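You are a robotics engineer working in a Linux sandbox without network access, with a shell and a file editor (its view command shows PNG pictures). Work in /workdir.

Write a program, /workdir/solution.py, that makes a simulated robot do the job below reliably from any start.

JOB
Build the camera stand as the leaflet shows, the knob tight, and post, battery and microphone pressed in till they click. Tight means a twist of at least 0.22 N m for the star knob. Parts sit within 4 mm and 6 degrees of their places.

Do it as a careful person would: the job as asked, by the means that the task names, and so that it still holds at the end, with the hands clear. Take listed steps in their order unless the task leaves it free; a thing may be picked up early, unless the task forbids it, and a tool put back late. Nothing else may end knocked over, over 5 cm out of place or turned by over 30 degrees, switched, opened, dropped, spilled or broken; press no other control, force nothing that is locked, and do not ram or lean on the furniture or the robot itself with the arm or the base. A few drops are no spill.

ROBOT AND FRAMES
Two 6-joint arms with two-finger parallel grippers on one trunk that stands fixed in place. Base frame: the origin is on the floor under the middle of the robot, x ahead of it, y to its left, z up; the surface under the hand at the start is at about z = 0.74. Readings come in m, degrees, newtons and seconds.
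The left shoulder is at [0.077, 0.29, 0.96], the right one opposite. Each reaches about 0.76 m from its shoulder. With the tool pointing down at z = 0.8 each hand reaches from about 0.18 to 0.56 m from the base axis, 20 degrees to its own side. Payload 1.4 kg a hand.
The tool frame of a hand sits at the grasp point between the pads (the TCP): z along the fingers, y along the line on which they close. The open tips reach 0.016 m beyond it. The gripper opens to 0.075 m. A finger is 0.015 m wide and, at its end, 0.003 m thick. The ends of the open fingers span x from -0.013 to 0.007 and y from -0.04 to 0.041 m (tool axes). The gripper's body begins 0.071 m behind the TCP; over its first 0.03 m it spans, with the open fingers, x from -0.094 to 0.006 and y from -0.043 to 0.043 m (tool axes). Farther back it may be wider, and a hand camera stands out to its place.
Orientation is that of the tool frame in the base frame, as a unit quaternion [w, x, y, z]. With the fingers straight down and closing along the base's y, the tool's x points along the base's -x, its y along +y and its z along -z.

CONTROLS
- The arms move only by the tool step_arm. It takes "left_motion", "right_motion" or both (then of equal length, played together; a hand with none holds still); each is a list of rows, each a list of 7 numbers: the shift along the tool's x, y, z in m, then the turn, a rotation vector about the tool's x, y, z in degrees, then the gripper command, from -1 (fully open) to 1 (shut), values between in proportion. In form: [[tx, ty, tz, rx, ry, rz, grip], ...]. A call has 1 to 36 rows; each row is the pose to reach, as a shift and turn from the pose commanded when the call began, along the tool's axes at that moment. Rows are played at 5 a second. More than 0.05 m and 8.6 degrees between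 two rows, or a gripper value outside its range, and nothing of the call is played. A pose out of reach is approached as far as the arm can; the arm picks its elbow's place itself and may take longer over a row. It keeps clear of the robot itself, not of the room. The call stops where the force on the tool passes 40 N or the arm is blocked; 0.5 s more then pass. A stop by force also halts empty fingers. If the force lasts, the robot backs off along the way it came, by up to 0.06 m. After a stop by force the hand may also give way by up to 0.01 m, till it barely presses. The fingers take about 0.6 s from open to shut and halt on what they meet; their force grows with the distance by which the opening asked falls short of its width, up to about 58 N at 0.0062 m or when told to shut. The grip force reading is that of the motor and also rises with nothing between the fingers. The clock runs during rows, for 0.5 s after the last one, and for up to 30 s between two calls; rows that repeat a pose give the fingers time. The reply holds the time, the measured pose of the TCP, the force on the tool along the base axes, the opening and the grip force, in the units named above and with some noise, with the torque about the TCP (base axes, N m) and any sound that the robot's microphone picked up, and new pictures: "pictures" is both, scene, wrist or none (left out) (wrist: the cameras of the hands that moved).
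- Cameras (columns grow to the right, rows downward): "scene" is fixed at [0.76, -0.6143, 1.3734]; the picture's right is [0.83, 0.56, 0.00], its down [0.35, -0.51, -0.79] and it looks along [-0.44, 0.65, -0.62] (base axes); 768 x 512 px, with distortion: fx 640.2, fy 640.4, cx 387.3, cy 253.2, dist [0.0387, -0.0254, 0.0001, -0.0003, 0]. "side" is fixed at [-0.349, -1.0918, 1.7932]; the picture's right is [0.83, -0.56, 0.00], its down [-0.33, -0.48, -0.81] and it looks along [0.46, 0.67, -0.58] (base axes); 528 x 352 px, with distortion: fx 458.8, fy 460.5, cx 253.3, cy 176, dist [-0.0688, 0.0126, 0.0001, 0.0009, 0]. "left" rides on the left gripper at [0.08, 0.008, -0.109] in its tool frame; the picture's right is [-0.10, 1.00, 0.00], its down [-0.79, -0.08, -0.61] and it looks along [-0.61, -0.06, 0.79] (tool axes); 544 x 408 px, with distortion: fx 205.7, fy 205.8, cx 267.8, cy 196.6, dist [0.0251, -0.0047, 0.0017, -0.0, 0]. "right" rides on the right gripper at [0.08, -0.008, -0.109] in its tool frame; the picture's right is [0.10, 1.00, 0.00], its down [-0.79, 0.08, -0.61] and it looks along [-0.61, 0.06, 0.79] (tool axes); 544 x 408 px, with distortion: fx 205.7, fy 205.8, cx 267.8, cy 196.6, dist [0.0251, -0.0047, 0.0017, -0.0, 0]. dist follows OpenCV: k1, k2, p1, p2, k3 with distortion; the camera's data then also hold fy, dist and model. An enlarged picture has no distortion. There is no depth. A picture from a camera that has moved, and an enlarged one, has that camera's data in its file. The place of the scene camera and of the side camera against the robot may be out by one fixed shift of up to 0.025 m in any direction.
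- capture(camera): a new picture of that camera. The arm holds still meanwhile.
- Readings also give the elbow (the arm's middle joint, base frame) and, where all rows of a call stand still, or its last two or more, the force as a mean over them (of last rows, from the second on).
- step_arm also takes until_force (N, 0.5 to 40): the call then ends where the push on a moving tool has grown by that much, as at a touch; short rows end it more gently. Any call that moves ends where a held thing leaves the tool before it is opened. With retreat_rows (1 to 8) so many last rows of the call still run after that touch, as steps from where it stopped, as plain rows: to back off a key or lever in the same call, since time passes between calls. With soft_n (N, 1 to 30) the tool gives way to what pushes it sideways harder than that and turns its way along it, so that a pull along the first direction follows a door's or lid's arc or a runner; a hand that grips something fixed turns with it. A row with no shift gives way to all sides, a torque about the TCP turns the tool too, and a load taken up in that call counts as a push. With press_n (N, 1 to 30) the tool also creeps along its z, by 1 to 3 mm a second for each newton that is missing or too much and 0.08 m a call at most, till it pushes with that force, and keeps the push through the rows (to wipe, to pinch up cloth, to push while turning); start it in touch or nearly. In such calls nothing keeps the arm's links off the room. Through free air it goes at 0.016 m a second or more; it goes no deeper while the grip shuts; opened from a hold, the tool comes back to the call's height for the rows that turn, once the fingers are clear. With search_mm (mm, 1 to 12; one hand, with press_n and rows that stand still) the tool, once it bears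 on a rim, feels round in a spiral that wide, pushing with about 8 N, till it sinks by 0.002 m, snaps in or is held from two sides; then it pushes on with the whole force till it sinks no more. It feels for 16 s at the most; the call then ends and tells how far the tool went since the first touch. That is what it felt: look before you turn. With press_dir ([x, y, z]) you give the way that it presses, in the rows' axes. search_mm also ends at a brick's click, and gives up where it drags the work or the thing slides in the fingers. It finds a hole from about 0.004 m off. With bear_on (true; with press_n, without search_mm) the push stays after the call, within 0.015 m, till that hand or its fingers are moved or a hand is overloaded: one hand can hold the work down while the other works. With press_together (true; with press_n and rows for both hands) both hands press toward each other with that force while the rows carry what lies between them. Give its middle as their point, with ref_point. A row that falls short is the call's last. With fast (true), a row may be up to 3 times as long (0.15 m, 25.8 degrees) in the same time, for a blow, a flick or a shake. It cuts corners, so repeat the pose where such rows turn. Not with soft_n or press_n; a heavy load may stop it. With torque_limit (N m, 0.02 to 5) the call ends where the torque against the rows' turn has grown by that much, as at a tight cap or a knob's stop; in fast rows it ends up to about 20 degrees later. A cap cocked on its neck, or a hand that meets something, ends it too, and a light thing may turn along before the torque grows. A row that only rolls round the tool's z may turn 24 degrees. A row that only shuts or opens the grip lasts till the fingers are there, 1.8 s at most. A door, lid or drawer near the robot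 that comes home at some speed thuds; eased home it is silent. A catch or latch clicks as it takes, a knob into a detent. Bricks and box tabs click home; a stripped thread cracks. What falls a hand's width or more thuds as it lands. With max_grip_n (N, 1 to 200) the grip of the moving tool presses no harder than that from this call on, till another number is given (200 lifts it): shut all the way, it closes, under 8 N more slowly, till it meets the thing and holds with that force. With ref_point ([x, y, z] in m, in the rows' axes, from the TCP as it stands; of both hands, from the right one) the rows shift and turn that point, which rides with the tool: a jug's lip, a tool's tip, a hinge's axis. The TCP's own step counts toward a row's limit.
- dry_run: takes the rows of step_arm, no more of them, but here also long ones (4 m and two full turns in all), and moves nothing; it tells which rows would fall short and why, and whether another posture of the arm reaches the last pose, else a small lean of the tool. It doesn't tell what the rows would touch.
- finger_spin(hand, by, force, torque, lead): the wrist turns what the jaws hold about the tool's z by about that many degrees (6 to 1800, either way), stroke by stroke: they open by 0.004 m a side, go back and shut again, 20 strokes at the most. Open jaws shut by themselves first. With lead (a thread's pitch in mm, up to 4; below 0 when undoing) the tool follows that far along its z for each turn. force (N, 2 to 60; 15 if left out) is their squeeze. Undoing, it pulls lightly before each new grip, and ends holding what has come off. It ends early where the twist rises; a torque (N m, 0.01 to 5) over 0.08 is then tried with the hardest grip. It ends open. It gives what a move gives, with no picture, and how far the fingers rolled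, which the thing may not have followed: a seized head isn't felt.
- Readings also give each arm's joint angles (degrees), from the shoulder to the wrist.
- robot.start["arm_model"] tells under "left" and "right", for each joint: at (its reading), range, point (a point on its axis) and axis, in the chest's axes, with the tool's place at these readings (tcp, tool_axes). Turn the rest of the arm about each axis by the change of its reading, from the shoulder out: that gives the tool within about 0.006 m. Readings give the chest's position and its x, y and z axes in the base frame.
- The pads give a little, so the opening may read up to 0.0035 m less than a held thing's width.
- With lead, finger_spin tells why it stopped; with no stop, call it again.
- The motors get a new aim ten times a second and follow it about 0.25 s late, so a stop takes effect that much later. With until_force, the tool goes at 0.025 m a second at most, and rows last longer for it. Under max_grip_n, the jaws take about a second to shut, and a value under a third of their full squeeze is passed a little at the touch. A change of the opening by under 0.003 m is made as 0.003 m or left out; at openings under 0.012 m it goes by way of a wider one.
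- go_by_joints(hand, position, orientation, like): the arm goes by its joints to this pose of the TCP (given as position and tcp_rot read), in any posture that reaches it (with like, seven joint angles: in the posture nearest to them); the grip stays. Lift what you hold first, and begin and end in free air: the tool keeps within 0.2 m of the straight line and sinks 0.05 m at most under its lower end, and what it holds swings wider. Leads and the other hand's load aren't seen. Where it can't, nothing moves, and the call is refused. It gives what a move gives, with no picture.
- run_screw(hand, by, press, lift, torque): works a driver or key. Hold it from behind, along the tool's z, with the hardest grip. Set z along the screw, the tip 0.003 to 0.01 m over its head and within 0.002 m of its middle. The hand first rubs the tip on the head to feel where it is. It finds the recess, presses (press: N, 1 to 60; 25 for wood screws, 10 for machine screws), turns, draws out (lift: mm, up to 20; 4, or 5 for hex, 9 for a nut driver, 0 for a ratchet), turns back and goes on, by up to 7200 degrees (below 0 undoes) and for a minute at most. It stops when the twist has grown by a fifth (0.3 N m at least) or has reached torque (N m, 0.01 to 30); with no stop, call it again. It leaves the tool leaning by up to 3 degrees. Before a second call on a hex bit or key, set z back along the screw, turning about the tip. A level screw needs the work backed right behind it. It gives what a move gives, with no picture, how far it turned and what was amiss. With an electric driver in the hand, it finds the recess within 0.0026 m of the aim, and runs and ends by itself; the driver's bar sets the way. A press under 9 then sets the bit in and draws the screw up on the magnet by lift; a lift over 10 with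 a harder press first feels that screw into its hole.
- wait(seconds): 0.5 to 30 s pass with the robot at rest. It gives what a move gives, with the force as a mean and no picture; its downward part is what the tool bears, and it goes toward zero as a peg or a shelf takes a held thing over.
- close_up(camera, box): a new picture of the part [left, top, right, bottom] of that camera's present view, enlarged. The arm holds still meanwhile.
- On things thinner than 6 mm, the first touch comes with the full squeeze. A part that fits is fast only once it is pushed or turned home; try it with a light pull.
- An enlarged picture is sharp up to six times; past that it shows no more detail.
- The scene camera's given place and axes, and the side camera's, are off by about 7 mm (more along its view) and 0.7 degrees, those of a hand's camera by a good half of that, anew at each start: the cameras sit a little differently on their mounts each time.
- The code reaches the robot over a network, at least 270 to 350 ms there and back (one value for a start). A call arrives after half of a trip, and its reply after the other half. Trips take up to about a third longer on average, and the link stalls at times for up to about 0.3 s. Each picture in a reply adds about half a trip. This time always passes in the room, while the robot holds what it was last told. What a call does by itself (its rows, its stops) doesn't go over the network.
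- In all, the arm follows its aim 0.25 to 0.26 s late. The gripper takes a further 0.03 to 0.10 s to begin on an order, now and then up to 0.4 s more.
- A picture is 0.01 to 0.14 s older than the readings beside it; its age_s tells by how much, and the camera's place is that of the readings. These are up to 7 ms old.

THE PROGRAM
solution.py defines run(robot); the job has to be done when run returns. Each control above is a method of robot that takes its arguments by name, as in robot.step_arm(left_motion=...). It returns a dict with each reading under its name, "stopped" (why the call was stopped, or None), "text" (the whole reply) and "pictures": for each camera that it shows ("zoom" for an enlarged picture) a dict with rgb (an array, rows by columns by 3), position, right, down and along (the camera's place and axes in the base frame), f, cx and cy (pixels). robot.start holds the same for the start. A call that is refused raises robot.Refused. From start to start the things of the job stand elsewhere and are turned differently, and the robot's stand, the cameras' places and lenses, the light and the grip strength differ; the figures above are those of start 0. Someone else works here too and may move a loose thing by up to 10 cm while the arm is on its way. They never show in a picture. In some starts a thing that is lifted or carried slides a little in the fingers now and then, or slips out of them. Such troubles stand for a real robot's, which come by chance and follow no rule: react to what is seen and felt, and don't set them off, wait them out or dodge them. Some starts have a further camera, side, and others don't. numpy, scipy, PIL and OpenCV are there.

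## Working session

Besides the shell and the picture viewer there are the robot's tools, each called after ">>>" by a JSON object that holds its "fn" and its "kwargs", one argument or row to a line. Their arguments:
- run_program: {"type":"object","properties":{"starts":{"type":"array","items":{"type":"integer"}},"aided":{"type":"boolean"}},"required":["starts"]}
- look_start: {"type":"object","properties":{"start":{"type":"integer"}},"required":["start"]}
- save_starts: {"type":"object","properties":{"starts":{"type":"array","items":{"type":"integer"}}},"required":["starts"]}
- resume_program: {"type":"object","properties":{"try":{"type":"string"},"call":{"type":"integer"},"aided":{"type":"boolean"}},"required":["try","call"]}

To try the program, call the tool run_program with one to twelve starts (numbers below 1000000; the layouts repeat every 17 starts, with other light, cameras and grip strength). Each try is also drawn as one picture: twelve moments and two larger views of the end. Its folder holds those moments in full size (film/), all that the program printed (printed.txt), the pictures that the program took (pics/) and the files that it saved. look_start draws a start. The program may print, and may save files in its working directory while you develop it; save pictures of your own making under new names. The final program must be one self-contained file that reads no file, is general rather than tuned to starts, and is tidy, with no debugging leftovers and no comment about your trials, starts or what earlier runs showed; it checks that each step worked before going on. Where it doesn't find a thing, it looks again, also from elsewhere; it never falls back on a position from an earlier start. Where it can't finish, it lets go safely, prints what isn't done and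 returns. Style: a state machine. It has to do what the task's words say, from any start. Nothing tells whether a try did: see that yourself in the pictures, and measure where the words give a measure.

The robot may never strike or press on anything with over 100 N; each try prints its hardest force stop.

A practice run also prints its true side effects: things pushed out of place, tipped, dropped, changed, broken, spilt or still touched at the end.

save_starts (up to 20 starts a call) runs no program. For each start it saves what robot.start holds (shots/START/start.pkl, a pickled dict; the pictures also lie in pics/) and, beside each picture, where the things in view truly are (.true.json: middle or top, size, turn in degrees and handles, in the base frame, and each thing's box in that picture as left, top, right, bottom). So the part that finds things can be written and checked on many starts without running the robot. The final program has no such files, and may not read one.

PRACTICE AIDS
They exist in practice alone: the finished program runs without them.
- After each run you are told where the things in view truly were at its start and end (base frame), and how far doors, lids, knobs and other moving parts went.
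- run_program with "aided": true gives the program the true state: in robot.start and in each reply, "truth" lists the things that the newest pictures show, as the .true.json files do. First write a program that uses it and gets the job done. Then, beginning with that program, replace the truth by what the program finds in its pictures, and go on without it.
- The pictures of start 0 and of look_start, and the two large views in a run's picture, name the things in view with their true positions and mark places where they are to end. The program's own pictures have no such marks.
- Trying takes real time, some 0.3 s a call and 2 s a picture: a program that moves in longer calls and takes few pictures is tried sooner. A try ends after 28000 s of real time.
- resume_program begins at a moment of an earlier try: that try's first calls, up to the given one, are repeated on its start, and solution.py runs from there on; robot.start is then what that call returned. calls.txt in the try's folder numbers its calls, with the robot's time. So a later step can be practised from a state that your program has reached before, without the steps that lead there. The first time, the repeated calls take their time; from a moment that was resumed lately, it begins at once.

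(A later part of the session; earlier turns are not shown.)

>>> {"fn": "run_program", "kwargs": {
  "starts": [35,21,39,23,41,44,31,32,33,37,42,36]
}}

```text
start 35: the program ran to its end; ended at 1080 s after 511 calls; force stops 0; side effects: none; picture: runs/024_start35/film.png
truly, at the start (base frame, m): stand plate middle [0.439, 0.068, 0.76], turned -89.0 degrees; ring lamp middle [0.581, 0.158, 0.75], turned 93.0 degrees; square spacer middle [0.287, 0.274, 0.754], turned 108.0 degrees; camera arm middle [0.291, 0.051, 0.75], turned 82.0 degrees; video camera middle [0.587, -0.118, 0.78], turned -48.0 degrees; square post middle [0.581, 0.353, 0.838], turned -86.0 degrees; star knob middle [0.392, 0.23, 0.753], turned -75.0 degrees; camera battery middle [0.374, -0.082, 0.75], turned 89.0 degrees; microphone middle [0.388, 0.329, 0.75], turned 81.0 degrees; post block middle [0.548, 0.351, 0.757], turned -86.0 degrees; swap box lid flap middle [0.44, -0.248, 0.741], turned to 0.0 degrees (shut 90.0, open 0.0); swap box left lid wing middle [0.324, -0.351, 0.741], turned to 0.0 degrees (shut 90.0, open 0.0); swap box lid middle [0.44, -0.354, 0.741], turned to 0.0 degrees (shut 90.0, open 0.0)
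truly, at the end (base frame, m): stand plate middle [0.439, 0.068, 0.76], turned -89.0 degrees; ring lamp middle [0.439, 0.073, 0.862], turned -89.0 degrees; square spacer middle [0.438, 0.143, 0.886], turned 91.0 degrees; camera arm middle [0.439, 0.079, 0.91], turned -90.0 degrees; video camera middle [0.438, 0.034, 0.922], turned -90.0 degrees; square post middle [0.438, 0.143, 0.842], turned -89.0 degrees; star knob middle [0.438, 0.143, 0.933], turned 84.0 degrees; camera battery middle [0.438, 0.034, 0.966], turned 90.0 degrees; microphone middle [0.489, -0.01, 0.802], turned -63.0 degrees; swap box left lid wing middle [0.324, -0.351, 0.741], turned to 0.0 degrees (shut 90.0, open 0.0); swap box lid flap middle [0.44, -0.248, 0.741], turned to 0.0 degrees (shut 90.0, open 0.0); swap box lid middle [0.44, -0.354, 0.741], turned to 0.0 degrees (shut 90.0, open 0.0); swap box left back ear middle [0.314, -0.466, 0.741], turned to 0.0 degrees (shut 90.0, open 0.0); swap box back wall middle [0.44, -0.465, 0.741], turned to -0.0 degrees (shut 90.0, open 0.0); post block middle [0.548, 0.351, 0.757], turned -86.0 degrees; swap box right lid wing middle [0.556, -0.351, 0.741], turned to 0.0 degrees (shut 90.0, open 0.0)
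truly, parts that move: swap box lid flap turns from 90 (shut) to 0 (open) degrees: 0 at the start, 0 to 0 on the way, 0 at the end; swap box left lid wing turns from 90 (shut) to 0 (open) degrees: 0 at the start, 0 to 0 on the way, 0 at the end; swap box lid turns from 90 (shut) to 0 (open) degrees: 0 at the start, 0 to 0 on the way, 0 at the end; swap box left back ear turns from 90 (shut) to 0 (open) degrees: 0 at the start, 0 to 0 on the way, 0 at the end; swap box back wall turns from 90 (shut) to 0 (open) degrees: -0 at the start, -0 to -0 on the way, -0 at the end; swap box right lid wing turns from 90 (shut) to 0 (open) degrees: 0 at the start, 0 to 0 on the way, 0 at the end; swap box left side turns from 90 (shut) to 0 (open) degrees: 0 at the start, 0 to 0 on the way, 0 at the end; swap box right back ear turns from 90 (shut) to 0 (open) degrees: 0 at the start, 0 to 0 on the way, 0 at the end

start 21: the program ran to its end; ended at 1122 s after 530 calls; force stops 0; side effects: none; picture: runs/024_start21/film.png
truly, at the start (base frame, m): stand plate middle [0.402, -0.168, 0.76], turned 77.0 degrees; ring lamp middle [0.592, -0.033, 0.75], turned -76.0 degrees; square spacer middle [0.465, 0.12, 0.754], turned -59.0 degrees; camera arm middle [0.373, 0.302, 0.75], turned 15.0 degrees; video camera middle [0.562, -0.214, 0.78], turned -92.0 degrees; square post middle [0.555, 0.211, 0.838], turned -90.0 degrees; star knob middle [0.56, 0.137, 0.753], turned 65.0 degrees; camera battery middle [0.31, 0.033, 0.75], turned -74.0 degrees; microphone middle [0.563, 0.279, 0.75], turned 130.0 degrees; post block middle [0.523, 0.211, 0.757], turned -90.0 degrees; swap box lid flap middle [0.44, -0.348, 0.741], turned to 0.0 degrees (shut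 90.0, open 0.0); swap box left lid wing middle [0.324, -0.451, 0.741], turned to 0.0 degrees (shut 90.0, open 0.0); swap box lid middle [0.44, -0.454, 0.741], turned to 0.0 degrees (shut 90.0, open 0.0)
truly, at the end (base frame, m): stand plate middle [0.402, -0.168, 0.76], turned 77.0 degrees; ring lamp middle [0.401, -0.173, 0.862], turned 77.0 degrees; square spacer middle [0.386, -0.242, 0.886], turned -103.0 degrees; camera arm middle [0.399, -0.179, 0.91], turned 77.0 degrees; video camera middle [0.409, -0.134, 0.922], turned 77.0 degrees; square post middle [0.385, -0.241, 0.842], turned 167.0 degrees; star knob middle [0.385, -0.241, 0.933], turned -111.0 degrees; camera battery middle [0.409, -0.134, 0.966], turned -103.0 degrees; microphone middle [0.371, -0.081, 0.802], turned 99.0 degrees; swap box lid flap middle [0.44, -0.348, 0.741], turned to 0.0 degrees (shut 90.0, open 0.0); swap box left lid wing middle [0.324, -0.451, 0.741], turned to 0.0 degrees (shut 90.0, open 0.0); post block middle [0.521, 0.212, 0.757], turned -90.0 degrees; swap box lid middle [0.44, -0.454, 0.741], turned to 0.0 degrees (shut 90.0, open 0.0); swap box right lid wing middle [0.556, -0.451, 0.741], turned to 0.0 degrees (shut 90.0, open 0.0)
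truly, parts that move: swap box lid flap turns from 90 (shut) to 0 (open) degrees: 0 at the start, 0 to 0 on the way, 0 at the end; swap box left lid wing turns from 90 (shut) to 0 (open) degrees: 0 at the start, 0 to 0 on the way, 0 at the end; swap box lid turns from 90 (shut) to 0 (open) degrees: 0 at the start, 0 to 0 on the way, 0 at the end; swap box left back ear turns from 90 (shut) to 0 (open) degrees: 0 at the start, 0 to 0 on the way, 0 at the end; swap box right lid wing turns from 90 (shut) to 0 (open) degrees: 0 at the start, 0 to 0 on the way, 0 at the end; swap box back wall turns from 90 (shut) to 0 (open) degrees: -0 at the start, -0 to -0 on the way, -0 at the end; swap box right back ear turns from 90 (shut) to 0 (open) degrees: 0 at the start, 0 to 0 on the way, 0 at the end

start 39: the program ran to its end; ended at 1096 s after 487 calls; force stops 0; side effects: none; picture: runs/024_start39/film.png
truly, at the start (base frame, m): stand plate middle [0.482, 0.038, 0.76], turned -95.0 degrees; ring lamp middle [0.636, 0.009, 0.75], turned -95.0 degrees; square spacer middle [0.678, 0.173, 0.754], turned 165.0 degrees; camera arm middle [0.334, 0.051, 0.75], turned 110.0 degrees; video camera middle [0.558, -0.199, 0.78], turned 152.0 degrees; square post middle [0.592, 0.191, 0.838], turned -88.0 degrees; star knob middle [0.426, 0.184, 0.753], turned 169.0 degrees; camera battery middle [0.437, -0.156, 0.75], turned 126.0 degrees; microphone middle [0.548, 0.235, 0.75], turned 72.0 degrees; swap box lid flap middle [0.49, -0.298, 0.741], turned to 0.0 degrees (shut 90.0, open 0.0); swap box left lid wing middle [0.374, -0.401, 0.741], turned to 0.0 degrees (shut 90.0, open 0.0); post block middle [0.56, 0.19, 0.757], turned -88.0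 degrees; swap box lid middle [0.49, -0.404, 0.741], turned to 0.0 degrees (shut 90.0, open 0.0)
truly, at the end (base frame, m): stand plate middle [0.482, 0.038, 0.76], turned -95.0 degrees; ring lamp middle [0.483, 0.042, 0.862], turned -95.0 degrees; square spacer middle [0.49, 0.112, 0.886], turned 175.0 degrees; camera arm middle [0.484, 0.049, 0.91], turned -95.0 degrees; video camera middle [0.48, 0.002, 0.922], turned -95.0 degrees; square post middle [0.489, 0.112, 0.842], turned -95.0 degrees; star knob middle [0.489, 0.112, 0.933], turned 79.0 degrees; camera battery middle [0.48, 0.002, 0.966], turned 85.0 degrees; microphone middle [0.525, -0.045, 0.802], turned -72.0 degrees; swap box left lid wing middle [0.374, -0.401, 0.741], turned to 0.0 degrees (shut 90.0, open 0.0); swap box lid flap middle [0.49, -0.298, 0.741], turned to 0.0 degrees (shut 90.0, open 0.0); swap box lid middle [0.49, -0.404, 0.741], turned to 0.0 degrees (shut 90.0, open 0.0); post block middle [0.56, 0.19, 0.757], turned -88.0 degrees; swap box left back ear middle [0.364, -0.516, 0.741], turned to 0.0 degrees (shut 90.0, open 0.0); swap box back wall middle [0.49, -0.515, 0.741], turned to -0.0 degrees (shut 90.0, open 0.0)
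truly, parts that move: swap box lid flap turns from 90 (shut) to 0 (open) degrees: 0 at the start, 0 to 0 on the way, 0 at the end; swap box left lid wing turns from 90 (shut) to 0 (open) degrees: 0 at the start, 0 to 0 on the way, 0 at the end; swap box lid turns from 90 (shut) to 0 (open) degrees: 0 at the start, 0 to 0 on the way, 0 at the end; swap box left back ear turns from 90 (shut) to 0 (open) degrees: 0 at the start, 0 to 0 on the way, 0 at the end; swap box back wall turns from 90 (shut) to 0 (open) degrees: -0 at the start, -0 to -0 on the way, -0 at the end; swap box right lid wing turns from 90 (shut) to 0 (open) degrees: 0 at the start, 0 to 0 on the way, 0 at the end; swap box right back ear turns from 90 (shut) to 0 (open) degrees: 0 at the start, 0 to 0 on the way, 0 at the end

start 23: the program ran to its end; ended at 917 s after 460 calls; force stops 0; side effects: none; picture: runs/024_start23/film.png
truly, at the start (base frame, m): stand plate middle [0.386, 0.012, 0.76], turned -85.0 degrees; ring lamp middle [0.548, 0.002, 0.75], turned -83.0 degrees; square spacer middle [0.249, 0.205, 0.754], turned -58.0 degrees; camera arm middle [0.247, -0.092, 0.75], turned -80.0 degrees; video camera middle [0.408, -0.192, 0.78], turned -119.0 degrees; square post middle [0.529, 0.218, 0.838], turned -91.0 degrees; star knob middle [0.58, 0.32, 0.753], turned 129.0 degrees; camera battery middle [0.515, -0.151, 0.75], turned -57.0 degrees; microphone middle [0.501, 0.161, 0.75], turned 50.0 degrees; post block middle [0.497, 0.219, 0.757], turned -91.0 degrees; swap box lid flap middle [0.39, -0.348, 0.741], turned to 0.0 degrees (shut 90.0, open 0.0)
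truly, at the end (base frame, m): stand plate middle [0.386, 0.012, 0.76], turned -85.0 degrees; ring lamp middle [0.386, 0.017, 0.862], turned -85.0 degrees; square spacer middle [0.38, 0.087, 0.886], turned 5.0 degrees; camera arm middle [0.385, 0.023, 0.91], turned -85.0 degrees; video camera middle [0.389, -0.024, 0.922], turned -85.0 degrees; square post middle [0.38, 0.087, 0.842], turned -85.0 degrees; star knob middle [0.38, 0.087, 0.933], turned -29.0 degrees; camera battery middle [0.389, -0.024, 0.966], turned -86.0 degrees; microphone middle [0.443, -0.061, 0.802], turned 74.0 degrees; swap box lid flap middle [0.39, -0.348, 0.741], turned to 0.0 degrees (shut 90.0, open 0.0); post block middle [0.496, 0.219, 0.757], turned -91.0 degrees; swap box left lid wing middle [0.274, -0.451, 0.741], turned to 0.0 degrees (shut 90.0, open 0.0); swap box lid middle [0.39, -0.454, 0.741], turned to 0.0 degrees (shut 90.0, open 0.0); swap box right lid wing middle [0.506, -0.451, 0.741], turned to 0.0 degrees (shut 90.0, open 0.0); swap box back wall middle [0.39, -0.565, 0.741], turned to -0.0 degrees (shut 90.0, open 0.0)
truly, parts that move: swap box lid flap turns from 90 (shut) to 0 (open) degrees: 0 at the start, 0 to 0 on the way, 0 at the end; swap box left lid wing turns from 90 (shut) to 0 (open) degrees: 0 at the start, 0 to 0 on the way, 0 at the end; swap box lid turns from 90 (shut) to 0 (open) degrees: 0 at the start, 0 to 0 on the way, 0 at the end; swap box right lid wing turns from 90 (shut) to 0 (open) degrees: 0 at the start, 0 to 0 on the way, 0 at the end; swap box back wall turns from 90 (shut) to 0 (open) degrees: -0 at the start, -0 to -0 on the way, -0 at the end; swap box left back ear turns from 90 (shut) to 0 (open) degrees: 0 at the start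, 0 to 0 on the way, 0 at the end

start 41: the program ran to its end; ended at 1098 s after 483 calls; force stops 0; side effects: none; picture: runs/024_start41/film.png
truly, at the start (base frame, m): stand plate middle [0.4, -0.036, 0.76], turned 91.0 degrees; ring lamp middle [0.628, -0.124, 0.75], turned 98.0 degrees; square spacer middle [0.534, 0.292, 0.754], turned 143.0 degrees; camera arm middle [0.361, 0.193, 0.75], turned 114.0 degrees; video camera middle [0.552, -0.285, 0.78], turned -163.0 degrees; square post middle [0.547, 0.166, 0.838], turned -93.0 degrees; star knob middle [0.541, 0.033, 0.753], turned 121.0 degrees; camera battery middle [0.351, -0.24, 0.75], turned -169.0 degrees; microphone middle [0.535, -0.101, 0.75], turned 63.0 degrees; post block middle [0.514, 0.168, 0.757], turned -93.0 degrees; swap box lid flap middle [0.49, -0.398, 0.741], turned to 0.0 degrees (shut 90.0, open 0.0); swap box left lid wing middle [0.374, -0.501, 0.741], turned to 0.0 degrees (shut 90.0, open 0.0)
truly, at the end (base frame, m): stand plate middle [0.4, -0.036, 0.76], turned 91.0 degrees; ring lamp middle [0.4, -0.041, 0.862], turned 91.0 degrees; square spacer middle [0.402, -0.111, 0.886], turned 1.0 degrees; camera arm middle [0.4, -0.047, 0.91], turned 91.0 degrees; video camera middle [0.4, -0.002, 0.922], turned 91.0 degrees; square post middle [0.402, -0.111, 0.842], turned -179.0 degrees; star knob middle [0.402, -0.111, 0.933], turned -33.0 degrees; camera battery middle [0.4, -0.002, 0.966], turned -89.0 degrees; microphone middle [0.348, 0.041, 0.802], turned 157.0 degrees; post block middle [0.514, 0.168, 0.757], turned -93.0 degrees; swap box lid flap middle [0.49, -0.398, 0.741], turned to 0.0 degrees (shut 90.0, open 0.0); swap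 box left lid wing middle [0.374, -0.501, 0.741], turned to 0.0 degrees (shut 90.0, open 0.0); swap box lid middle [0.49, -0.504, 0.741], turned to 0.0 degrees (shut 90.0, open 0.0)
truly, parts that move: swap box lid flap turns from 90 (shut) to 0 (open) degrees: 0 at the start, 0 to 0 on the way, 0 at the end; swap box left lid wing turns from 90 (shut) to 0 (open) degrees: 0 at the start, 0 to 0 on the way, 0 at the end; swap box lid turns from 90 (shut) to 0 (open) degrees: 0 at the start, 0 to 0 on the way, 0 at the end; swap box right lid wing turns from 90 (shut) to 0 (open) degrees: 0 at the start, 0 to 0 on the way, 0 at the end; swap box right back ear turns from 90 (shut) to 0 (open) degrees: 0 at the start, 0 to 0 on the way, 0 at the end; swap box back wall turns from 90 (shut) to 0 (open) degrees: -0 at the start, -0 to -0 on the way, -0 at the end; swap box left back ear turns from 90 (shut) to 0 (open) degrees: 0 at the start, 0 to 0 on the way, 0 at the end

start 44: the program ran to its end; ended at 980 s after 444 calls; force stops 0; side effects: none; picture: runs/024_start44/film.png
truly, at the start (base frame, m): stand plate middle [0.384, -0.108, 0.76], turned -84.0 degrees; ring lamp middle [0.534, -0.083, 0.75], turned -88.0 degrees; square spacer middle [0.414, 0.186, 0.754], turned 139.0 degrees; camera arm middle [0.247, -0.094, 0.75], turned -98.0 degrees; video camera middle [0.469, -0.308, 0.78], turned 96.0 degrees; square post middle [0.475, 0.094, 0.838], turned -79.0 degrees; star knob middle [0.235, 0.254, 0.753], turned 136.0 degrees; camera battery middle [0.33, -0.313, 0.75], turned 138.0 degrees; microphone middle [0.253, 0.058, 0.75], turned 122.0 degrees; post block middle [0.443, 0.088, 0.757], turned -79.0 degrees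; swap box lid flap middle [0.39, -0.398, 0.741], turned to 0.0 degrees (shut 90.0, open 0.0); stand leaflet middle [0.716, -0.076, 0.873], turned -95.0 degrees
truly, at the end (base frame, m): stand plate middle [0.384, -0.108, 0.76], turned -84.0 degrees; ring lamp middle [0.383, -0.103, 0.862], turned -85.0 degrees; square spacer middle [0.376, -0.033, 0.886], turned 95.0 degrees; camera arm middle [0.382, -0.096, 0.91], turned -85.0 degrees; video camera middle [0.386, -0.143, 0.922], turned -85.0 degrees; square post middle [0.376, -0.033, 0.842], turned -175.0 degrees; star knob middle [0.376, -0.033, 0.933], turned 87.0 degrees; camera battery middle [0.386, -0.143, 0.966], turned 95.0 degrees; microphone middle [0.441, -0.18, 0.802], turned -125.0 degrees; swap box lid flap middle [0.39, -0.398, 0.741], turned to 0.0 degrees (shut 90.0, open 0.0); post block middle [0.443, 0.088, 0.757], turned -79.0 degrees; swap box left lid wing middle [0.274, -0.501, 0.741], turned to 0.0 degrees (shut 90.0, open 0.0); swap box lid middle [0.39, -0.504, 0.741], turned to 0.0 degrees (shut 90.0, open 0.0); swap box right lid wing middle [0.506, -0.501, 0.741], turned to 0.0 degrees (shut 90.0, open 0.0)
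truly, parts that move: swap box lid flap turns from 90 (shut) to 0 (open) degrees: 0 at the start, 0 to 0 on the way, 0 at the end; swap box left lid wing turns from 90 (shut) to 0 (open) degrees: 0 at the start, 0 to 0 on the way, 0 at the end; swap box lid turns from 90 (shut) to 0 (open) degrees: 0 at the start, 0 to 0 on the way, 0 at the end; swap box right lid wing turns from 90 (shut) to 0 (open) degrees: 0 at the start, 0 to 0 on the way, 0 at the end; swap box right back ear turns from 90 (shut) to 0 (open) degrees: 0 at the start, 0 to 0 on the way, 0 at the end; swap box back wall turns from 90 (shut) to 0 (open) degrees: -0 at the start, -0 to -0 on the way, -0 at the end; swap box left back ear turns from 90 (shut) to 0 (open) degrees: 0 at the start, 0 to 0 on the way, 0 at the end

start 31: the program ran to its end; ended at 1075 s after 463 calls; force stops 0; side effects: none; picture: runs/024_start31/film.png
truly, at the start (base frame, m): stand plate middle [0.371, -0.064, 0.76], turned 92.0 degrees; ring lamp middle [0.529, -0.124, 0.75], turned -87.0 degrees; square spacer middle [0.452, 0.235, 0.754], turned 49.0 degrees; camera arm middle [0.241, -0.14, 0.75], turned -97.0 degrees; video camera middle [0.419, -0.232, 0.78], turned -110.0 degrees; square post middle [0.527, 0.097, 0.838], turned -106.0 degrees; star knob middle [0.346, 0.13, 0.753], turned -132.0 degrees; camera battery middle [0.323, -0.269, 0.75], turned -175.0 degrees; microphone middle [0.479, 0.214, 0.75], turned 132.0 degrees; post block middle [0.496, 0.106, 0.757], turned -106.0 degrees; swap box lid flap middle [0.39, -0.398, 0.741], turned to 0.0 degrees (shut 90.0, open 0.0)
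truly, at the end (base frame, m): stand plate middle [0.371, -0.064, 0.76], turned 92.0 degrees; ring lamp middle [0.372, -0.069, 0.862], turned 92.0 degrees; square spacer middle [0.374, -0.139, 0.886], turned 2.0 degrees; camera arm middle [0.372, -0.076, 0.91], turned 92.0 degrees; video camera middle [0.37, -0.03, 0.922], turned 92.0 degrees; square post middle [0.374, -0.139, 0.842], turned -178.0 degrees; star knob middle [0.374, -0.139, 0.933], turned 85.0 degrees; camera battery middle [0.37, -0.03, 0.966], turned 92.0 degrees; microphone middle [0.318, 0.012, 0.802], turned 51.0 degrees; swap box lid flap middle [0.39, -0.398, 0.741], turned to 0.0 degrees (shut 90.0, open 0.0); post block middle [0.495, 0.106, 0.757], turned -107.0 degrees; swap box left lid wing middle [0.274, -0.501, 0.741], turned to 0.0 degrees (shut 90.0, open 0.0); swap box lid middle [0.39, -0.504, 0.741], turned to 0.0 degrees (shut 90.0, open 0.0); swap box right lid wing middle [0.506, -0.501, 0.741], turned to 0.0 degrees (shut 90.0, open 0.0)
truly, parts that move: swap box lid flap turns from 90 (shut) to 0 (open) degrees: 0 at the start, 0 to 0 on the way, 0 at the end; swap box left lid wing turns from 90 (shut) to 0 (open) degrees: 0 at the start, 0 to 0 on the way, 0 at the end; swap box lid turns from 90 (shut) to 0 (open) degrees: 0 at the start, 0 to 0 on the way, 0 at the end; swap box right lid wing turns from 90 (shut) to 0 (open) degrees: 0 at the start, 0 to 0 on the way, 0 at the end; swap box back wall turns from 90 (shut) to 0 (open) degrees: -0 at the start, -0 to -0 on the way, -0 at the end; swap box left back ear turns from 90 (shut) to 0 (open) degrees: 0 at the start, 0 to 0 on the way, 0 at the end

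start 32: the program ran to its end; ended at 1032 s after 473 calls; force stops 0; side effects: none; picture: runs/024_start32/film.png
truly, at the start (base frame, m): stand plate middle [0.48, -0.025, 0.76], turned -90.0 degrees; ring lamp middle [0.658, -0.015, 0.75], turned -65.0 degrees; square spacer middle [0.553, 0.122, 0.754], turned 7.0 degrees; camera arm middle [0.339, 0.032, 0.75], turned -99.0 degrees; video camera middle [0.525, -0.199, 0.78], turned 101.0 degrees; square post middle [0.601, 0.253, 0.838], turned -60.0 degrees; star knob middle [0.39, 0.26, 0.753], turned 93.0 degrees; camera battery middle [0.393, -0.218, 0.75], turned 152.0 degrees; microphone middle [0.688, 0.197, 0.75], turned 16.0 degrees; post block middle [0.573, 0.237, 0.757], turned -60.0 degrees; swap box lid flap middle [0.49, -0.348, 0.741], turned to 0.0 degrees (shut 90.0, open 0.0); swap box left lid wing middle [0.374, -0.451, 0.741], turned to 0.0 degrees (shut 90.0, open 0.0); swap box lid middle [0.49, -0.454, 0.741], turned to 0.0 degrees (shut 90.0, open 0.0)
truly, at the end (base frame, m): stand plate middle [0.48, -0.025, 0.76], turned -90.0 degrees; ring lamp middle [0.48, -0.02, 0.862], turned -90.0 degrees; square spacer middle [0.48, 0.05, 0.886], turned 90.0 degrees; camera arm middle [0.48, -0.014, 0.91], turned -90.0 degrees; video camera middle [0.48, -0.061, 0.922], turned -90.0 degrees; square post middle [0.48, 0.05, 0.842], turned -90.0 degrees; star knob middle [0.48, 0.05, 0.933], turned -46.0 degrees; camera battery middle [0.48, -0.061, 0.966], turned 90.0 degrees; microphone middle [0.53, -0.103, 0.802], turned -99.0 degrees; swap box left lid wing middle [0.374, -0.451, 0.741], turned to 0.0 degrees (shut 90.0, open 0.0); swap box lid flap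 middle [0.49, -0.348, 0.741], turned to 0.0 degrees (shut 90.0, open 0.0); post block middle [0.572, 0.237, 0.757], turned -60.0 degrees; swap box lid middle [0.49, -0.454, 0.741], turned to 0.0 degrees (shut 90.0, open 0.0)
truly, parts that move: swap box lid flap turns from 90 (shut) to 0 (open) degrees: 0 at the start, 0 to 0 on the way, 0 at the end; swap box left lid wing turns from 90 (shut) to 0 (open) degrees: 0 at the start, 0 to 0 on the way, 0 at the end; swap box lid turns from 90 (shut) to 0 (open) degrees: 0 at the start, 0 to 0 on the way, 0 at the end; swap box left back ear turns from 90 (shut) to 0 (open) degrees: 0 at the start, 0 to 0 on the way, 0 at the end; swap box right lid wing turns from 90 (shut) to 0 (open) degrees: 0 at the start, 0 to 0 on the way, 0 at the end; swap box back wall turns from 90 (shut) to 0 (open) degrees: -0 at the start, -0 to -0 on the way, -0 at the end; swap box right back ear turns from 90 (shut) to 0 (open) degrees: 0 at the start, 0 to 0 on the way, 0 at the end

start 33: the program ran to its end; ended at 1075 s after 488 calls; force stops 0; side effects: none; picture: runs/024_start33/film.png
truly, at the start (base frame, m): stand plate middle [0.388, 0.006, 0.76], turned -87.0 degrees; ring lamp middle [0.527, -0.066, 0.75], turned -90.0 degrees; square spacer middle [0.56, 0.07, 0.754], turned -52.0 degrees; camera arm middle [0.248, 0.016, 0.75], turned -79.0 degrees; video camera middle [0.356, -0.225, 0.78], turned 79.0 degrees; square post middle [0.485, 0.18, 0.838], turned -80.0 degrees; star knob middle [0.322, 0.287, 0.753], turned 174.0 degrees; camera battery middle [0.281, -0.142, 0.75], turned 124.0 degrees; microphone middle [0.467, 0.288, 0.75], turned 94.0 degrees; post block middle [0.453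, 0.175, 0.757], turned -80.0 degrees; swap box lid flap middle [0.39, -0.348, 0.741], turned to 0.0 degrees (shut 90.0, open 0.0); swap box left lid wing middle [0.274, -0.451, 0.741], turned to 0.0 degrees (shut 90.0, open 0.0)
truly, at the end (base frame, m): stand plate middle [0.388, 0.006, 0.76], turned -87.0 degrees; ring lamp middle [0.387, 0.01, 0.862], turned -87.0 degrees; square spacer middle [0.384, 0.08, 0.886], turned 3.0 degrees; camera arm middle [0.387, 0.017, 0.91], turned -87.0 degrees; video camera middle [0.389, -0.03, 0.922], turned -88.0 degrees; square post middle [0.384, 0.08, 0.842], turned -87.0 degrees; star knob middle [0.384, 0.08, 0.933], turned 29.0 degrees; camera battery middle [0.389, -0.03, 0.966], turned 92.0 degrees; microphone middle [0.442, -0.07, 0.802], turned -66.0 degrees; swap box lid flap middle [0.39, -0.348, 0.741], turned to 0.0 degrees (shut 90.0, open 0.0); post block middle [0.453, 0.175, 0.757], turned -80.0 degrees; swap box left lid wing middle [0.274, -0.451, 0.741], turned to 0.0 degrees (shut 90.0, open 0.0); swap box lid middle [0.39, -0.454, 0.741], turned to 0.0 degrees (shut 90.0, open 0.0); swap box right lid wing middle [0.506, -0.451, 0.741], turned to 0.0 degrees (shut 90.0, open 0.0); swap box left back ear middle [0.264, -0.566, 0.741], turned to 0.0 degrees (shut 90.0, open 0.0); swap box back wall middle [0.39, -0.565, 0.741], turned to -0.0 degrees (shut 90.0, open 0.0)
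truly, parts that move: swap box lid flap turns from 90 (shut) to 0 (open) degrees: 0 at the start, 0 to 0 on the way, 0 at the end; swap box left lid wing turns from 90 (shut) to 0 (open) degrees: 0 at the start, 0 to 0 on the way, 0 at the end; swap box lid turns from 90 (shut) to 0 (open) degrees: 0 at the start, 0 to 0 on the way, 0 at the end; swap box right lid wing turns from 90 (shut) to 0 (open) degrees: 0 at the start, 0 to 0 on the way, 0 at the end; swap box left back ear turns from 90 (shut) to 0 (open) degrees: 0 at the start, 0 to 0 on the way, 0 at the end; swap box back wall turns from 90 (shut) to 0 (open) degrees: -0 at the start, -0 to -0 on the way, -0 at the end; swap box right back ear turns from 90 (shut) to 0 (open) degrees: 0 at the start, 0 to 0 on the way, 0 at the end

start 37: the program ran to its end; ended at 977 s after 413 calls; force stops 0; side effects: none; picture: runs/024_start37/film.png
truly, at the start (base frame, m): stand plate middle [0.466, -0.078, 0.76], turned -89.0 degrees; ring lamp middle [0.648, -0.224, 0.75], turned -105.0 degrees; square spacer middle [0.506, 0.31, 0.754], turned -74.0 degrees; camera arm middle [0.326, -0.105, 0.75], turned -89.0 degrees; video camera middle [0.43, -0.336, 0.78], turned -89.0 degrees; square post middle [0.601, 0.118, 0.838], turned -83.0 degrees; star knob middle [0.53, 0.218, 0.753], turned 156.0 degrees; camera battery middle [0.605, 0.007, 0.75], turned -4.0 degrees; microphone middle [0.304, 0.176, 0.75], turned 156.0 degrees; post block middle [0.569, 0.114, 0.757], turned -83.0 degrees; swap box lid flap middle [0.49, -0.398, 0.741], turned to 0.0 degrees (shut 90.0, open 0.0)
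truly, at the end (base frame, m): stand plate middle [0.466, -0.078, 0.76], turned -89.0 degrees; ring lamp middle [0.466, -0.073, 0.862], turned -89.0 degrees; square spacer middle [0.465, -0.003, 0.886], turned -89.0 degrees; camera arm middle [0.466, -0.066, 0.91], turned -89.0 degrees; video camera middle [0.466, -0.113, 0.922], turned -89.0 degrees; square post middle [0.465, -0.003, 0.842], turned -89.0 degrees; star knob middle [0.465, -0.003, 0.933], turned 21.0 degrees; camera battery middle [0.466, -0.113, 0.966], turned -89.0 degrees; microphone middle [0.517, -0.155, 0.802], turned -66.0 degrees; swap box lid flap middle [0.49, -0.398, 0.741], turned to 0.0 degrees (shut 90.0, open 0.0); swap box left lid wing middle [0.374, -0.501, 0.741], turned to 0.0 degrees (shut 90.0, open 0.0); post block middle [0.568, 0.114, 0.757], turned -83.0 degrees; swap box lid middle [0.49, -0.504, 0.741], turned to 0.0 degrees (shut 90.0, open 0.0)
truly, parts that move: swap box lid flap turns from 90 (shut) to 0 (open) degrees: 0 at the start, 0 to 0 on the way, 0 at the end; swap box left lid wing turns from 90 (shut) to 0 (open) degrees: 0 at the start, 0 to 0 on the way, 0 at the end; swap box lid turns from 90 (shut) to 0 (open) degrees: 0 at the start, 0 to 0 on the way, 0 at the end; swap box right lid wing turns from 90 (shut) to 0 (open) degrees: 0 at the start, 0 to 0 on the way, 0 at the end; swap box left back ear turns from 90 (shut) to 0 (open) degrees: 0 at the start, 0 to 0 on the way, 0 at the end; swap box back wall turns from 90 (shut) to 0 (open) degrees: -0 at the start, -0 to -0 on the way, -0 at the end; swap box right back ear turns from 90 (shut) to 0 (open) degrees: 0 at the start, 0 to 0 on the way, 0 at the end

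start 42: the program ran to its end; ended at 1252 s after 583 calls; force stops 0; side effects: none; picture: runs/024_start42/film.png
truly, at the start (base frame, m): stand plate middle [0.484, -0.058, 0.76], turned -96.0 degrees; ring lamp middle [0.649, -0.116, 0.75], turned -97.0 degrees; square spacer middle [0.653, 0.065, 0.754], turned 127.0 degrees; camera arm middle [0.345, 0.01, 0.75], turned -85.0 degrees; video camera middle [0.415, -0.328, 0.78], turned 7.0 degrees; square post middle [0.612, 0.153, 0.838], turned -76.0 degrees; star knob middle [0.334, 0.239, 0.753], turned -6.0 degrees; camera battery middle [0.346, -0.15, 0.75], turned -16.0 degrees; microphone middle [0.51, 0.178, 0.75], turned 59.0 degrees; swap box lid flap middle [0.49, -0.398, 0.741], turned to 0.0 degrees (shut 90.0, open 0.0); post block middle [0.58, 0.145, 0.757], turned -76.0 degrees; swap box left lid wing middle [0.374, -0.501, 0.741], turned to 0.0 degrees (shut 90.0, open 0.0)
truly, at the end (base frame, m): stand plate middle [0.484, -0.058, 0.76], turned -96.0 degrees; ring lamp middle [0.484, -0.053, 0.862], turned -96.0 degrees; square spacer middle [0.492, 0.016, 0.886], turned 174.0 degrees; camera arm middle [0.485, -0.047, 0.91], turned -97.0 degrees; video camera middle [0.479, -0.093, 0.922], turned -96.0 degrees; square post middle [0.492, 0.017, 0.842], turned -96.0 degrees; star knob middle [0.492, 0.016, 0.933], turned -112.0 degrees; camera battery middle [0.479, -0.093, 0.966], turned -97.0 degrees; microphone middle [0.525, -0.141, 0.802], turned -107.0 degrees; swap box lid flap middle [0.49, -0.398, 0.741], turned to 0.0 degrees (shut 90.0, open 0.0); swap box left lid wing middle [0.374, -0.501, 0.741], turned to 0.0 degrees (shut 90.0, open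 0.0); post block middle [0.577, 0.146, 0.757], turned -76.0 degrees; swap box lid middle [0.49, -0.504, 0.741], turned to 0.0 degrees (shut 90.0, open 0.0)
truly, parts that move: swap box lid flap turns from 90 (shut) to 0 (open) degrees: 0 at the start, 0 to 0 on the way, 0 at the end; swap box left lid wing turns from 90 (shut) to 0 (open) degrees: 0 at the start, 0 to 0 on the way, 0 at the end; swap box lid turns from 90 (shut) to 0 (open) degrees: 0 at the start, 0 to 0 on the way, 0 at the end; swap box right lid wing turns from 90 (shut) to 0 (open) degrees: 0 at the start, 0 to 0 on the way, 0 at the end; swap box back wall turns from 90 (shut) to 0 (open) degrees: -0 at the start, -0 to -0 on the way, -0 at the end; swap box right back ear turns from 90 (shut) to 0 (open) degrees: 0 at the start, 0 to 0 on the way, 0 at the end; swap box left back ear turns from 90 (shut) to 0 (open) degrees: 0 at the start, 0 to 0 on the way, 0 at the end

start 36: the program ran to its end; ended at 1115 s after 546 calls; force stops 0; side effects: none; picture: runs/024_start36/film.png
truly, at the start (base frame, m): stand plate middle [0.473, -0.063, 0.76], turned 87.0 degrees; ring lamp middle [0.635, -0.046, 0.75], turned 78.0 degrees; square spacer middle [0.436, 0.076, 0.754], turned -163.0 degrees; camera arm middle [0.337, -0.071, 0.75], turned -81.0 degrees; video camera middle [0.456, -0.253, 0.78], turned -174.0 degrees; square post middle [0.508, 0.164, 0.838], turned -96.0 degrees; star knob middle [0.72, 0.243, 0.753], turned 37.0 degrees; camera battery middle [0.333, 0.07, 0.75], turned -144.0 degrees; microphone middle [0.672, 0.138, 0.75], turned 176.0 degrees; post block middle [0.475, 0.167, 0.757], turned -96.0 degrees; swap box lid flap middle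 [0.49, -0.348, 0.741], turned to 0.0 degrees (shut 90.0, open 0.0); swap box left lid wing middle [0.374, -0.451, 0.741], turned to 0.0 degrees (shut 90.0, open 0.0); swap box lid middle [0.49, -0.454, 0.741], turned to 0.0 degrees (shut 90.0, open 0.0)
truly, at the end (base frame, m): stand plate middle [0.473, -0.063, 0.76], turned 87.0 degrees; ring lamp middle [0.472, -0.068, 0.862], turned 87.0 degrees; square spacer middle [0.468, -0.138, 0.886], turned 177.0 degrees; camera arm middle [0.472, -0.074, 0.91], turned 87.0 degrees; video camera middle [0.474, -0.027, 0.922], turned 87.0 degrees; square post middle [0.468, -0.138, 0.842], turned -93.0 degrees; star knob middle [0.468, -0.138, 0.933], turned -94.0 degrees; camera battery middle [0.474, -0.027, 0.966], turned -93.0 degrees; microphone middle [0.427, 0.018, 0.802], turned 163.0 degrees; post block middle [0.475, 0.167, 0.757], turned -95.0 degrees; swap box left lid wing middle [0.374, -0.451, 0.741], turned to 0.0 degrees (shut 90.0, open 0.0); swap box lid flap middle [0.49, -0.348, 0.741], turned to 0.0 degrees (shut 90.0, open 0.0); swap box lid middle [0.49, -0.454, 0.741], turned to 0.0 degrees (shut 90.0, open 0.0); swap box left back ear middle [0.364, -0.566, 0.741], turned to 0.0 degrees (shut 90.0, open 0.0)
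truly, parts that move: swap box lid flap turns from 90 (shut) to 0 (open) degrees: 0 at the start, 0 to 0 on the way, 0 at the end; swap box left lid wing turns from 90 (shut) to 0 (open) degrees: 0 at the start, 0 to 0 on the way, 0 at the end; swap box lid turns from 90 (shut) to 0 (open) degrees: 0 at the start, 0 to 0 on the way, 0 at the end; swap box left back ear turns from 90 (shut) to 0 (open) degrees: 0 at the start, 0 to 0 on the way, 0 at the end; swap box right lid wing turns from 90 (shut) to 0 (open) degrees: 0 at the start, 0 to 0 on the way, 0 at the end; swap box right back ear turns from 90 (shut) to 0 (open) degrees: 0 at the start, 0 to 0 on the way, 0 at the end; swap box back wall turns from 90 (shut) to 0 (open) degrees: -0 at the start, -0 to -0 on the way, -0 at the end
```

```bash
cd /workdir; ls; ls dev dev/src; cp -r dev/src dev/src_bak4; wc -l dev/src/*; ls runs | tail -20
```

```text
__pycache__
dev
pics
runs
shots
solution.py
start0
tile.py
view
dev:
__pycache__
b1.py
b2.py
base.py
build.py
c1.py
cal.pkl
dims.py
ed.py
f1.py
f2.py
f3.py
f4.py
f5.py
fr.pkl
g1.py
harness.py
ins.py
k1.py
k2.py
k3.py
k4.py
k5.py
k6.py
kin.py
lg.sh
m1.py
mics.txt
o1.txt
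o2.txt
ov
p1.py
p2.py
par.sh
pk.py
probs.pkl
r1.py
r2.py
s1.py
s2.py
s3.py
s4.py
show.py
src
src_bak1
src_bak2
src_bak3
t1.py
t2.py
t3.py
t4.py
t5.py
t6.py
t7.py
v1.py
x1.py
x2.py
x3.py
x4.py
x5.py
x6.py

dev/src:
_dev.py
a_math.py
b_shape.py
c_parts.py
d_view.py
e_belief.py
f_sight.py
g_plan.py
h_hands.py
i_arms.py
j_job.py
    66 dev/src/_dev.py
   178 dev/src/a_math.py
   142 dev/src/b_shape.py
   265 dev/src/c_parts.py
   358 dev/src/d_view.py
   157 dev/src/e_belief.py
   294 dev/src/f_sight.py
   581 dev/src/g_plan.py
   202 dev/src/h_hands.py
   153 dev/src/i_arms.py
   523 dev/src/j_job.py
  2919 total
020_start29
020_start30
021_start30
022_start17
023_start18
023_start22
023_start24
023_start27
024_start21
024_start23
024_start31
024_start32
024_start33
024_start35
024_start36
024_start37
024_start39
024_start41
024_start42
024_start44
```

```bash
cd /workdir; cat dev/ins.py; python3 dev/ins.py '024*' | tail -60
```

```text
import sys,glob,re
for f in sorted(sum((glob.glob(f'/workdir/runs/{p}/log.txt') for p in sys.argv[1:]),[])):
    o=f.split('/')[3]+' ';
    for l in open(f):
        w=l.split()
        if len(w)<2: continue
        if w[1]=='==' and w[2]=='choose': o+=' |'+w[3][:2]+' '
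        if w[1]=='pick' : o+='p'
        if w[1]=='==' and w[2]=='set_down': o+='D'
        if w[1]=='==' and w[2]=='align': o+='A'
        if w[1]=='sunk': v=[float(x) for x in re.findall(r'-?[\d.]+(?:e-?\d+)?',l.split('[')[1])];o+='S%.0f'%((v[0]**2+v[1]**2)**.5)
        if w[1]=='wiggled': o+='w'
        if w[1]=='!!': o+='!'
        if w[1]=='DONE': o+=' DONE '+w[0]
    print(re.sub(r'(\|.. )(.*?)(?= \|)',lambda m:m.group(0),o))
024_start21  |po pAS0w |la pD |la pAS1w |sp pAS1w |ar pD |ar pAS1w |kn pAS0w |ca ! |ca ! |ca ppAS1w |ba pAS0w |mi ppD |mi pAS0w DONE 1120
024_start23  |po pAS1w |la pAS2w |sp pAS1w |ar pAS2w |kn pAS1w |ca pAS1w |ba pAS2ww |mi pAS0w DONE 915
024_start31  |po pAS0w |la ppAS1w |sp pAS1w |ar pAS1w |kn pAS0w |ca pAS2w |ba ppAS0w |mi pD |mi pAS1wwwAS1www DONE 1073
024_start32  |po pAS1w |la ppAS1w |sp pAS2w |ar pAS1w |kn pAS1w!!! |ca pD |ca pAS0w |ba pAS1w |mi pD |mi pAS1w DONE 1030
024_start33  |po pAS2w |la pp! |la ppAS1w |sp pAS3w |ar pAAS1w |kn pAS1w |ca ppD |ca pAAS2w |ba pAS0w |mi pD |mi pAS1w DONE 1073
024_start35  |po pAS1w |la ppD |la pAAS0w |sp ! |sp pAS1w |ar pAS1w |kn pAS1w |ca pAS0w |ca pAS0w |ba ppAS2w |mi p!D |mi pAS2w DONE 1078
024_start36  |po ppAS1w |la pAAS4w |sp ppAAAAAAS1w |ar pAS1w |kn ppAS2w |ca pAS1w |ba ppAS1w |mi ppD |mi pp! |mi ! |mi ppAS0w DONE 1111
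024_start37  |po pppAS0w |la ppAS1w |sp pAS0w |ar pAS2w |kn pAS1w |ca pAS1w |ba pD |ba pAS0w |mi pAS2w DONE 975
024_start39  |po pAS2w |la pD |la pAS1w |sp ppAS1w |ar pAS0w |kn pAS1w |ca pAS3w |ba pppAS1w |mi ppD |mi pAS1w DONE 1094
024_start41  |po pAS1w |la pAS1w |sp ! |sp ppAS2w |ar ppAS0w |kn pAS1w |ca pAS2w |ba pAS1w |mi pD |mi ppp! |mi pppAS2w DONE 1096
024_start42  |po pAS1w |la pD |la pAS2w |sp ppp! |sp ppAAS0w |ar pAS1w |kn pAS1w |ca pAS2w |ba pAS1w |mi p!!!!!!! |mi pAS1w DONE 1250
024_start44  |po pAS0w |la pAS0w |sp pAS0w |ar pAS1w |kn pAS0w |ca pAS1w |ba pAS1w |mi p! |mi p! |mi ! |mi p! |mi pAS1w DONE 978
```

```bash
cd /workdir/runs; for d in 024_*; do echo "=== $d"; grep -E '!!|MISHAP|left the tool|gone' $d/log.txt | cut -c1-200; done
```

```text
=== 024_start21
835 !! MISHAP the camera is not where it was
854 !! MISHAP the camera cannot be taken as planned
=== 024_start23
=== 024_start31
=== 024_start32
480 !! MISHAP out of reach
541 !! MISHAP out of reach
571 !! MISHAP out of reach
=== 024_start33
152     mv l 17 [505.4  13.1 858. ] lead [  0.96 -42.87  46.23  -5.14   0.14   3.83] F [ 0.5 -1.3  0.5] w0.0 stopped in row 5 (left hand): the held thing left the tool; the commanded pose is now the m
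155 !! MISHAP stopped in row 5 (left hand): the held thing left the tool; the commanded pose is now the measured one
=== 024_start35
250 !! MISHAP the spacer is not where it was
982 !! MISHAP out of reach
=== 024_start36
1020 !! MISHAP the fingers did not close on the microphone as planned
1029 !! MISHAP the microphone cannot be taken as planned
=== 024_start37
=== 024_start39
=== 024_start41
204 !! MISHAP the spacer cannot be taken as planned
986 !! MISHAP the hand does not get to the microphone
=== 024_start42
301 !! MISHAP the hand does not get to the spacer
1036     mv r 36 [464.  172.4 839. ] lead [-52.95 -32.78  25.72  26.5  -41.24  33.2 ] F [-0.2 -0.9 -0.1] w0.0 stopped in row 4 (right hand): the held thing left the tool; the commanded pose is now the
1039 !! MISHAP stopped in row 4 (right hand): the held thing left the tool; the commanded pose is now the measured one
1056 !! MISHAP out of reach
1069 !! MISHAP out of reach
1083 !! MISHAP out of reach
1100 !! MISHAP out of reach
1117 !! MISHAP out of reach
1134 !! MISHAP out of reach
=== 024_start44
810 !! MISHAP the fingers did not close on the microphone as planned
835 !! MISHAP the fingers did not close on the microphone as planned
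853 !! MISHAP the microphone cannot be taken as planned
889 !! MISHAP the fingers did not close on the microphone as planned
```

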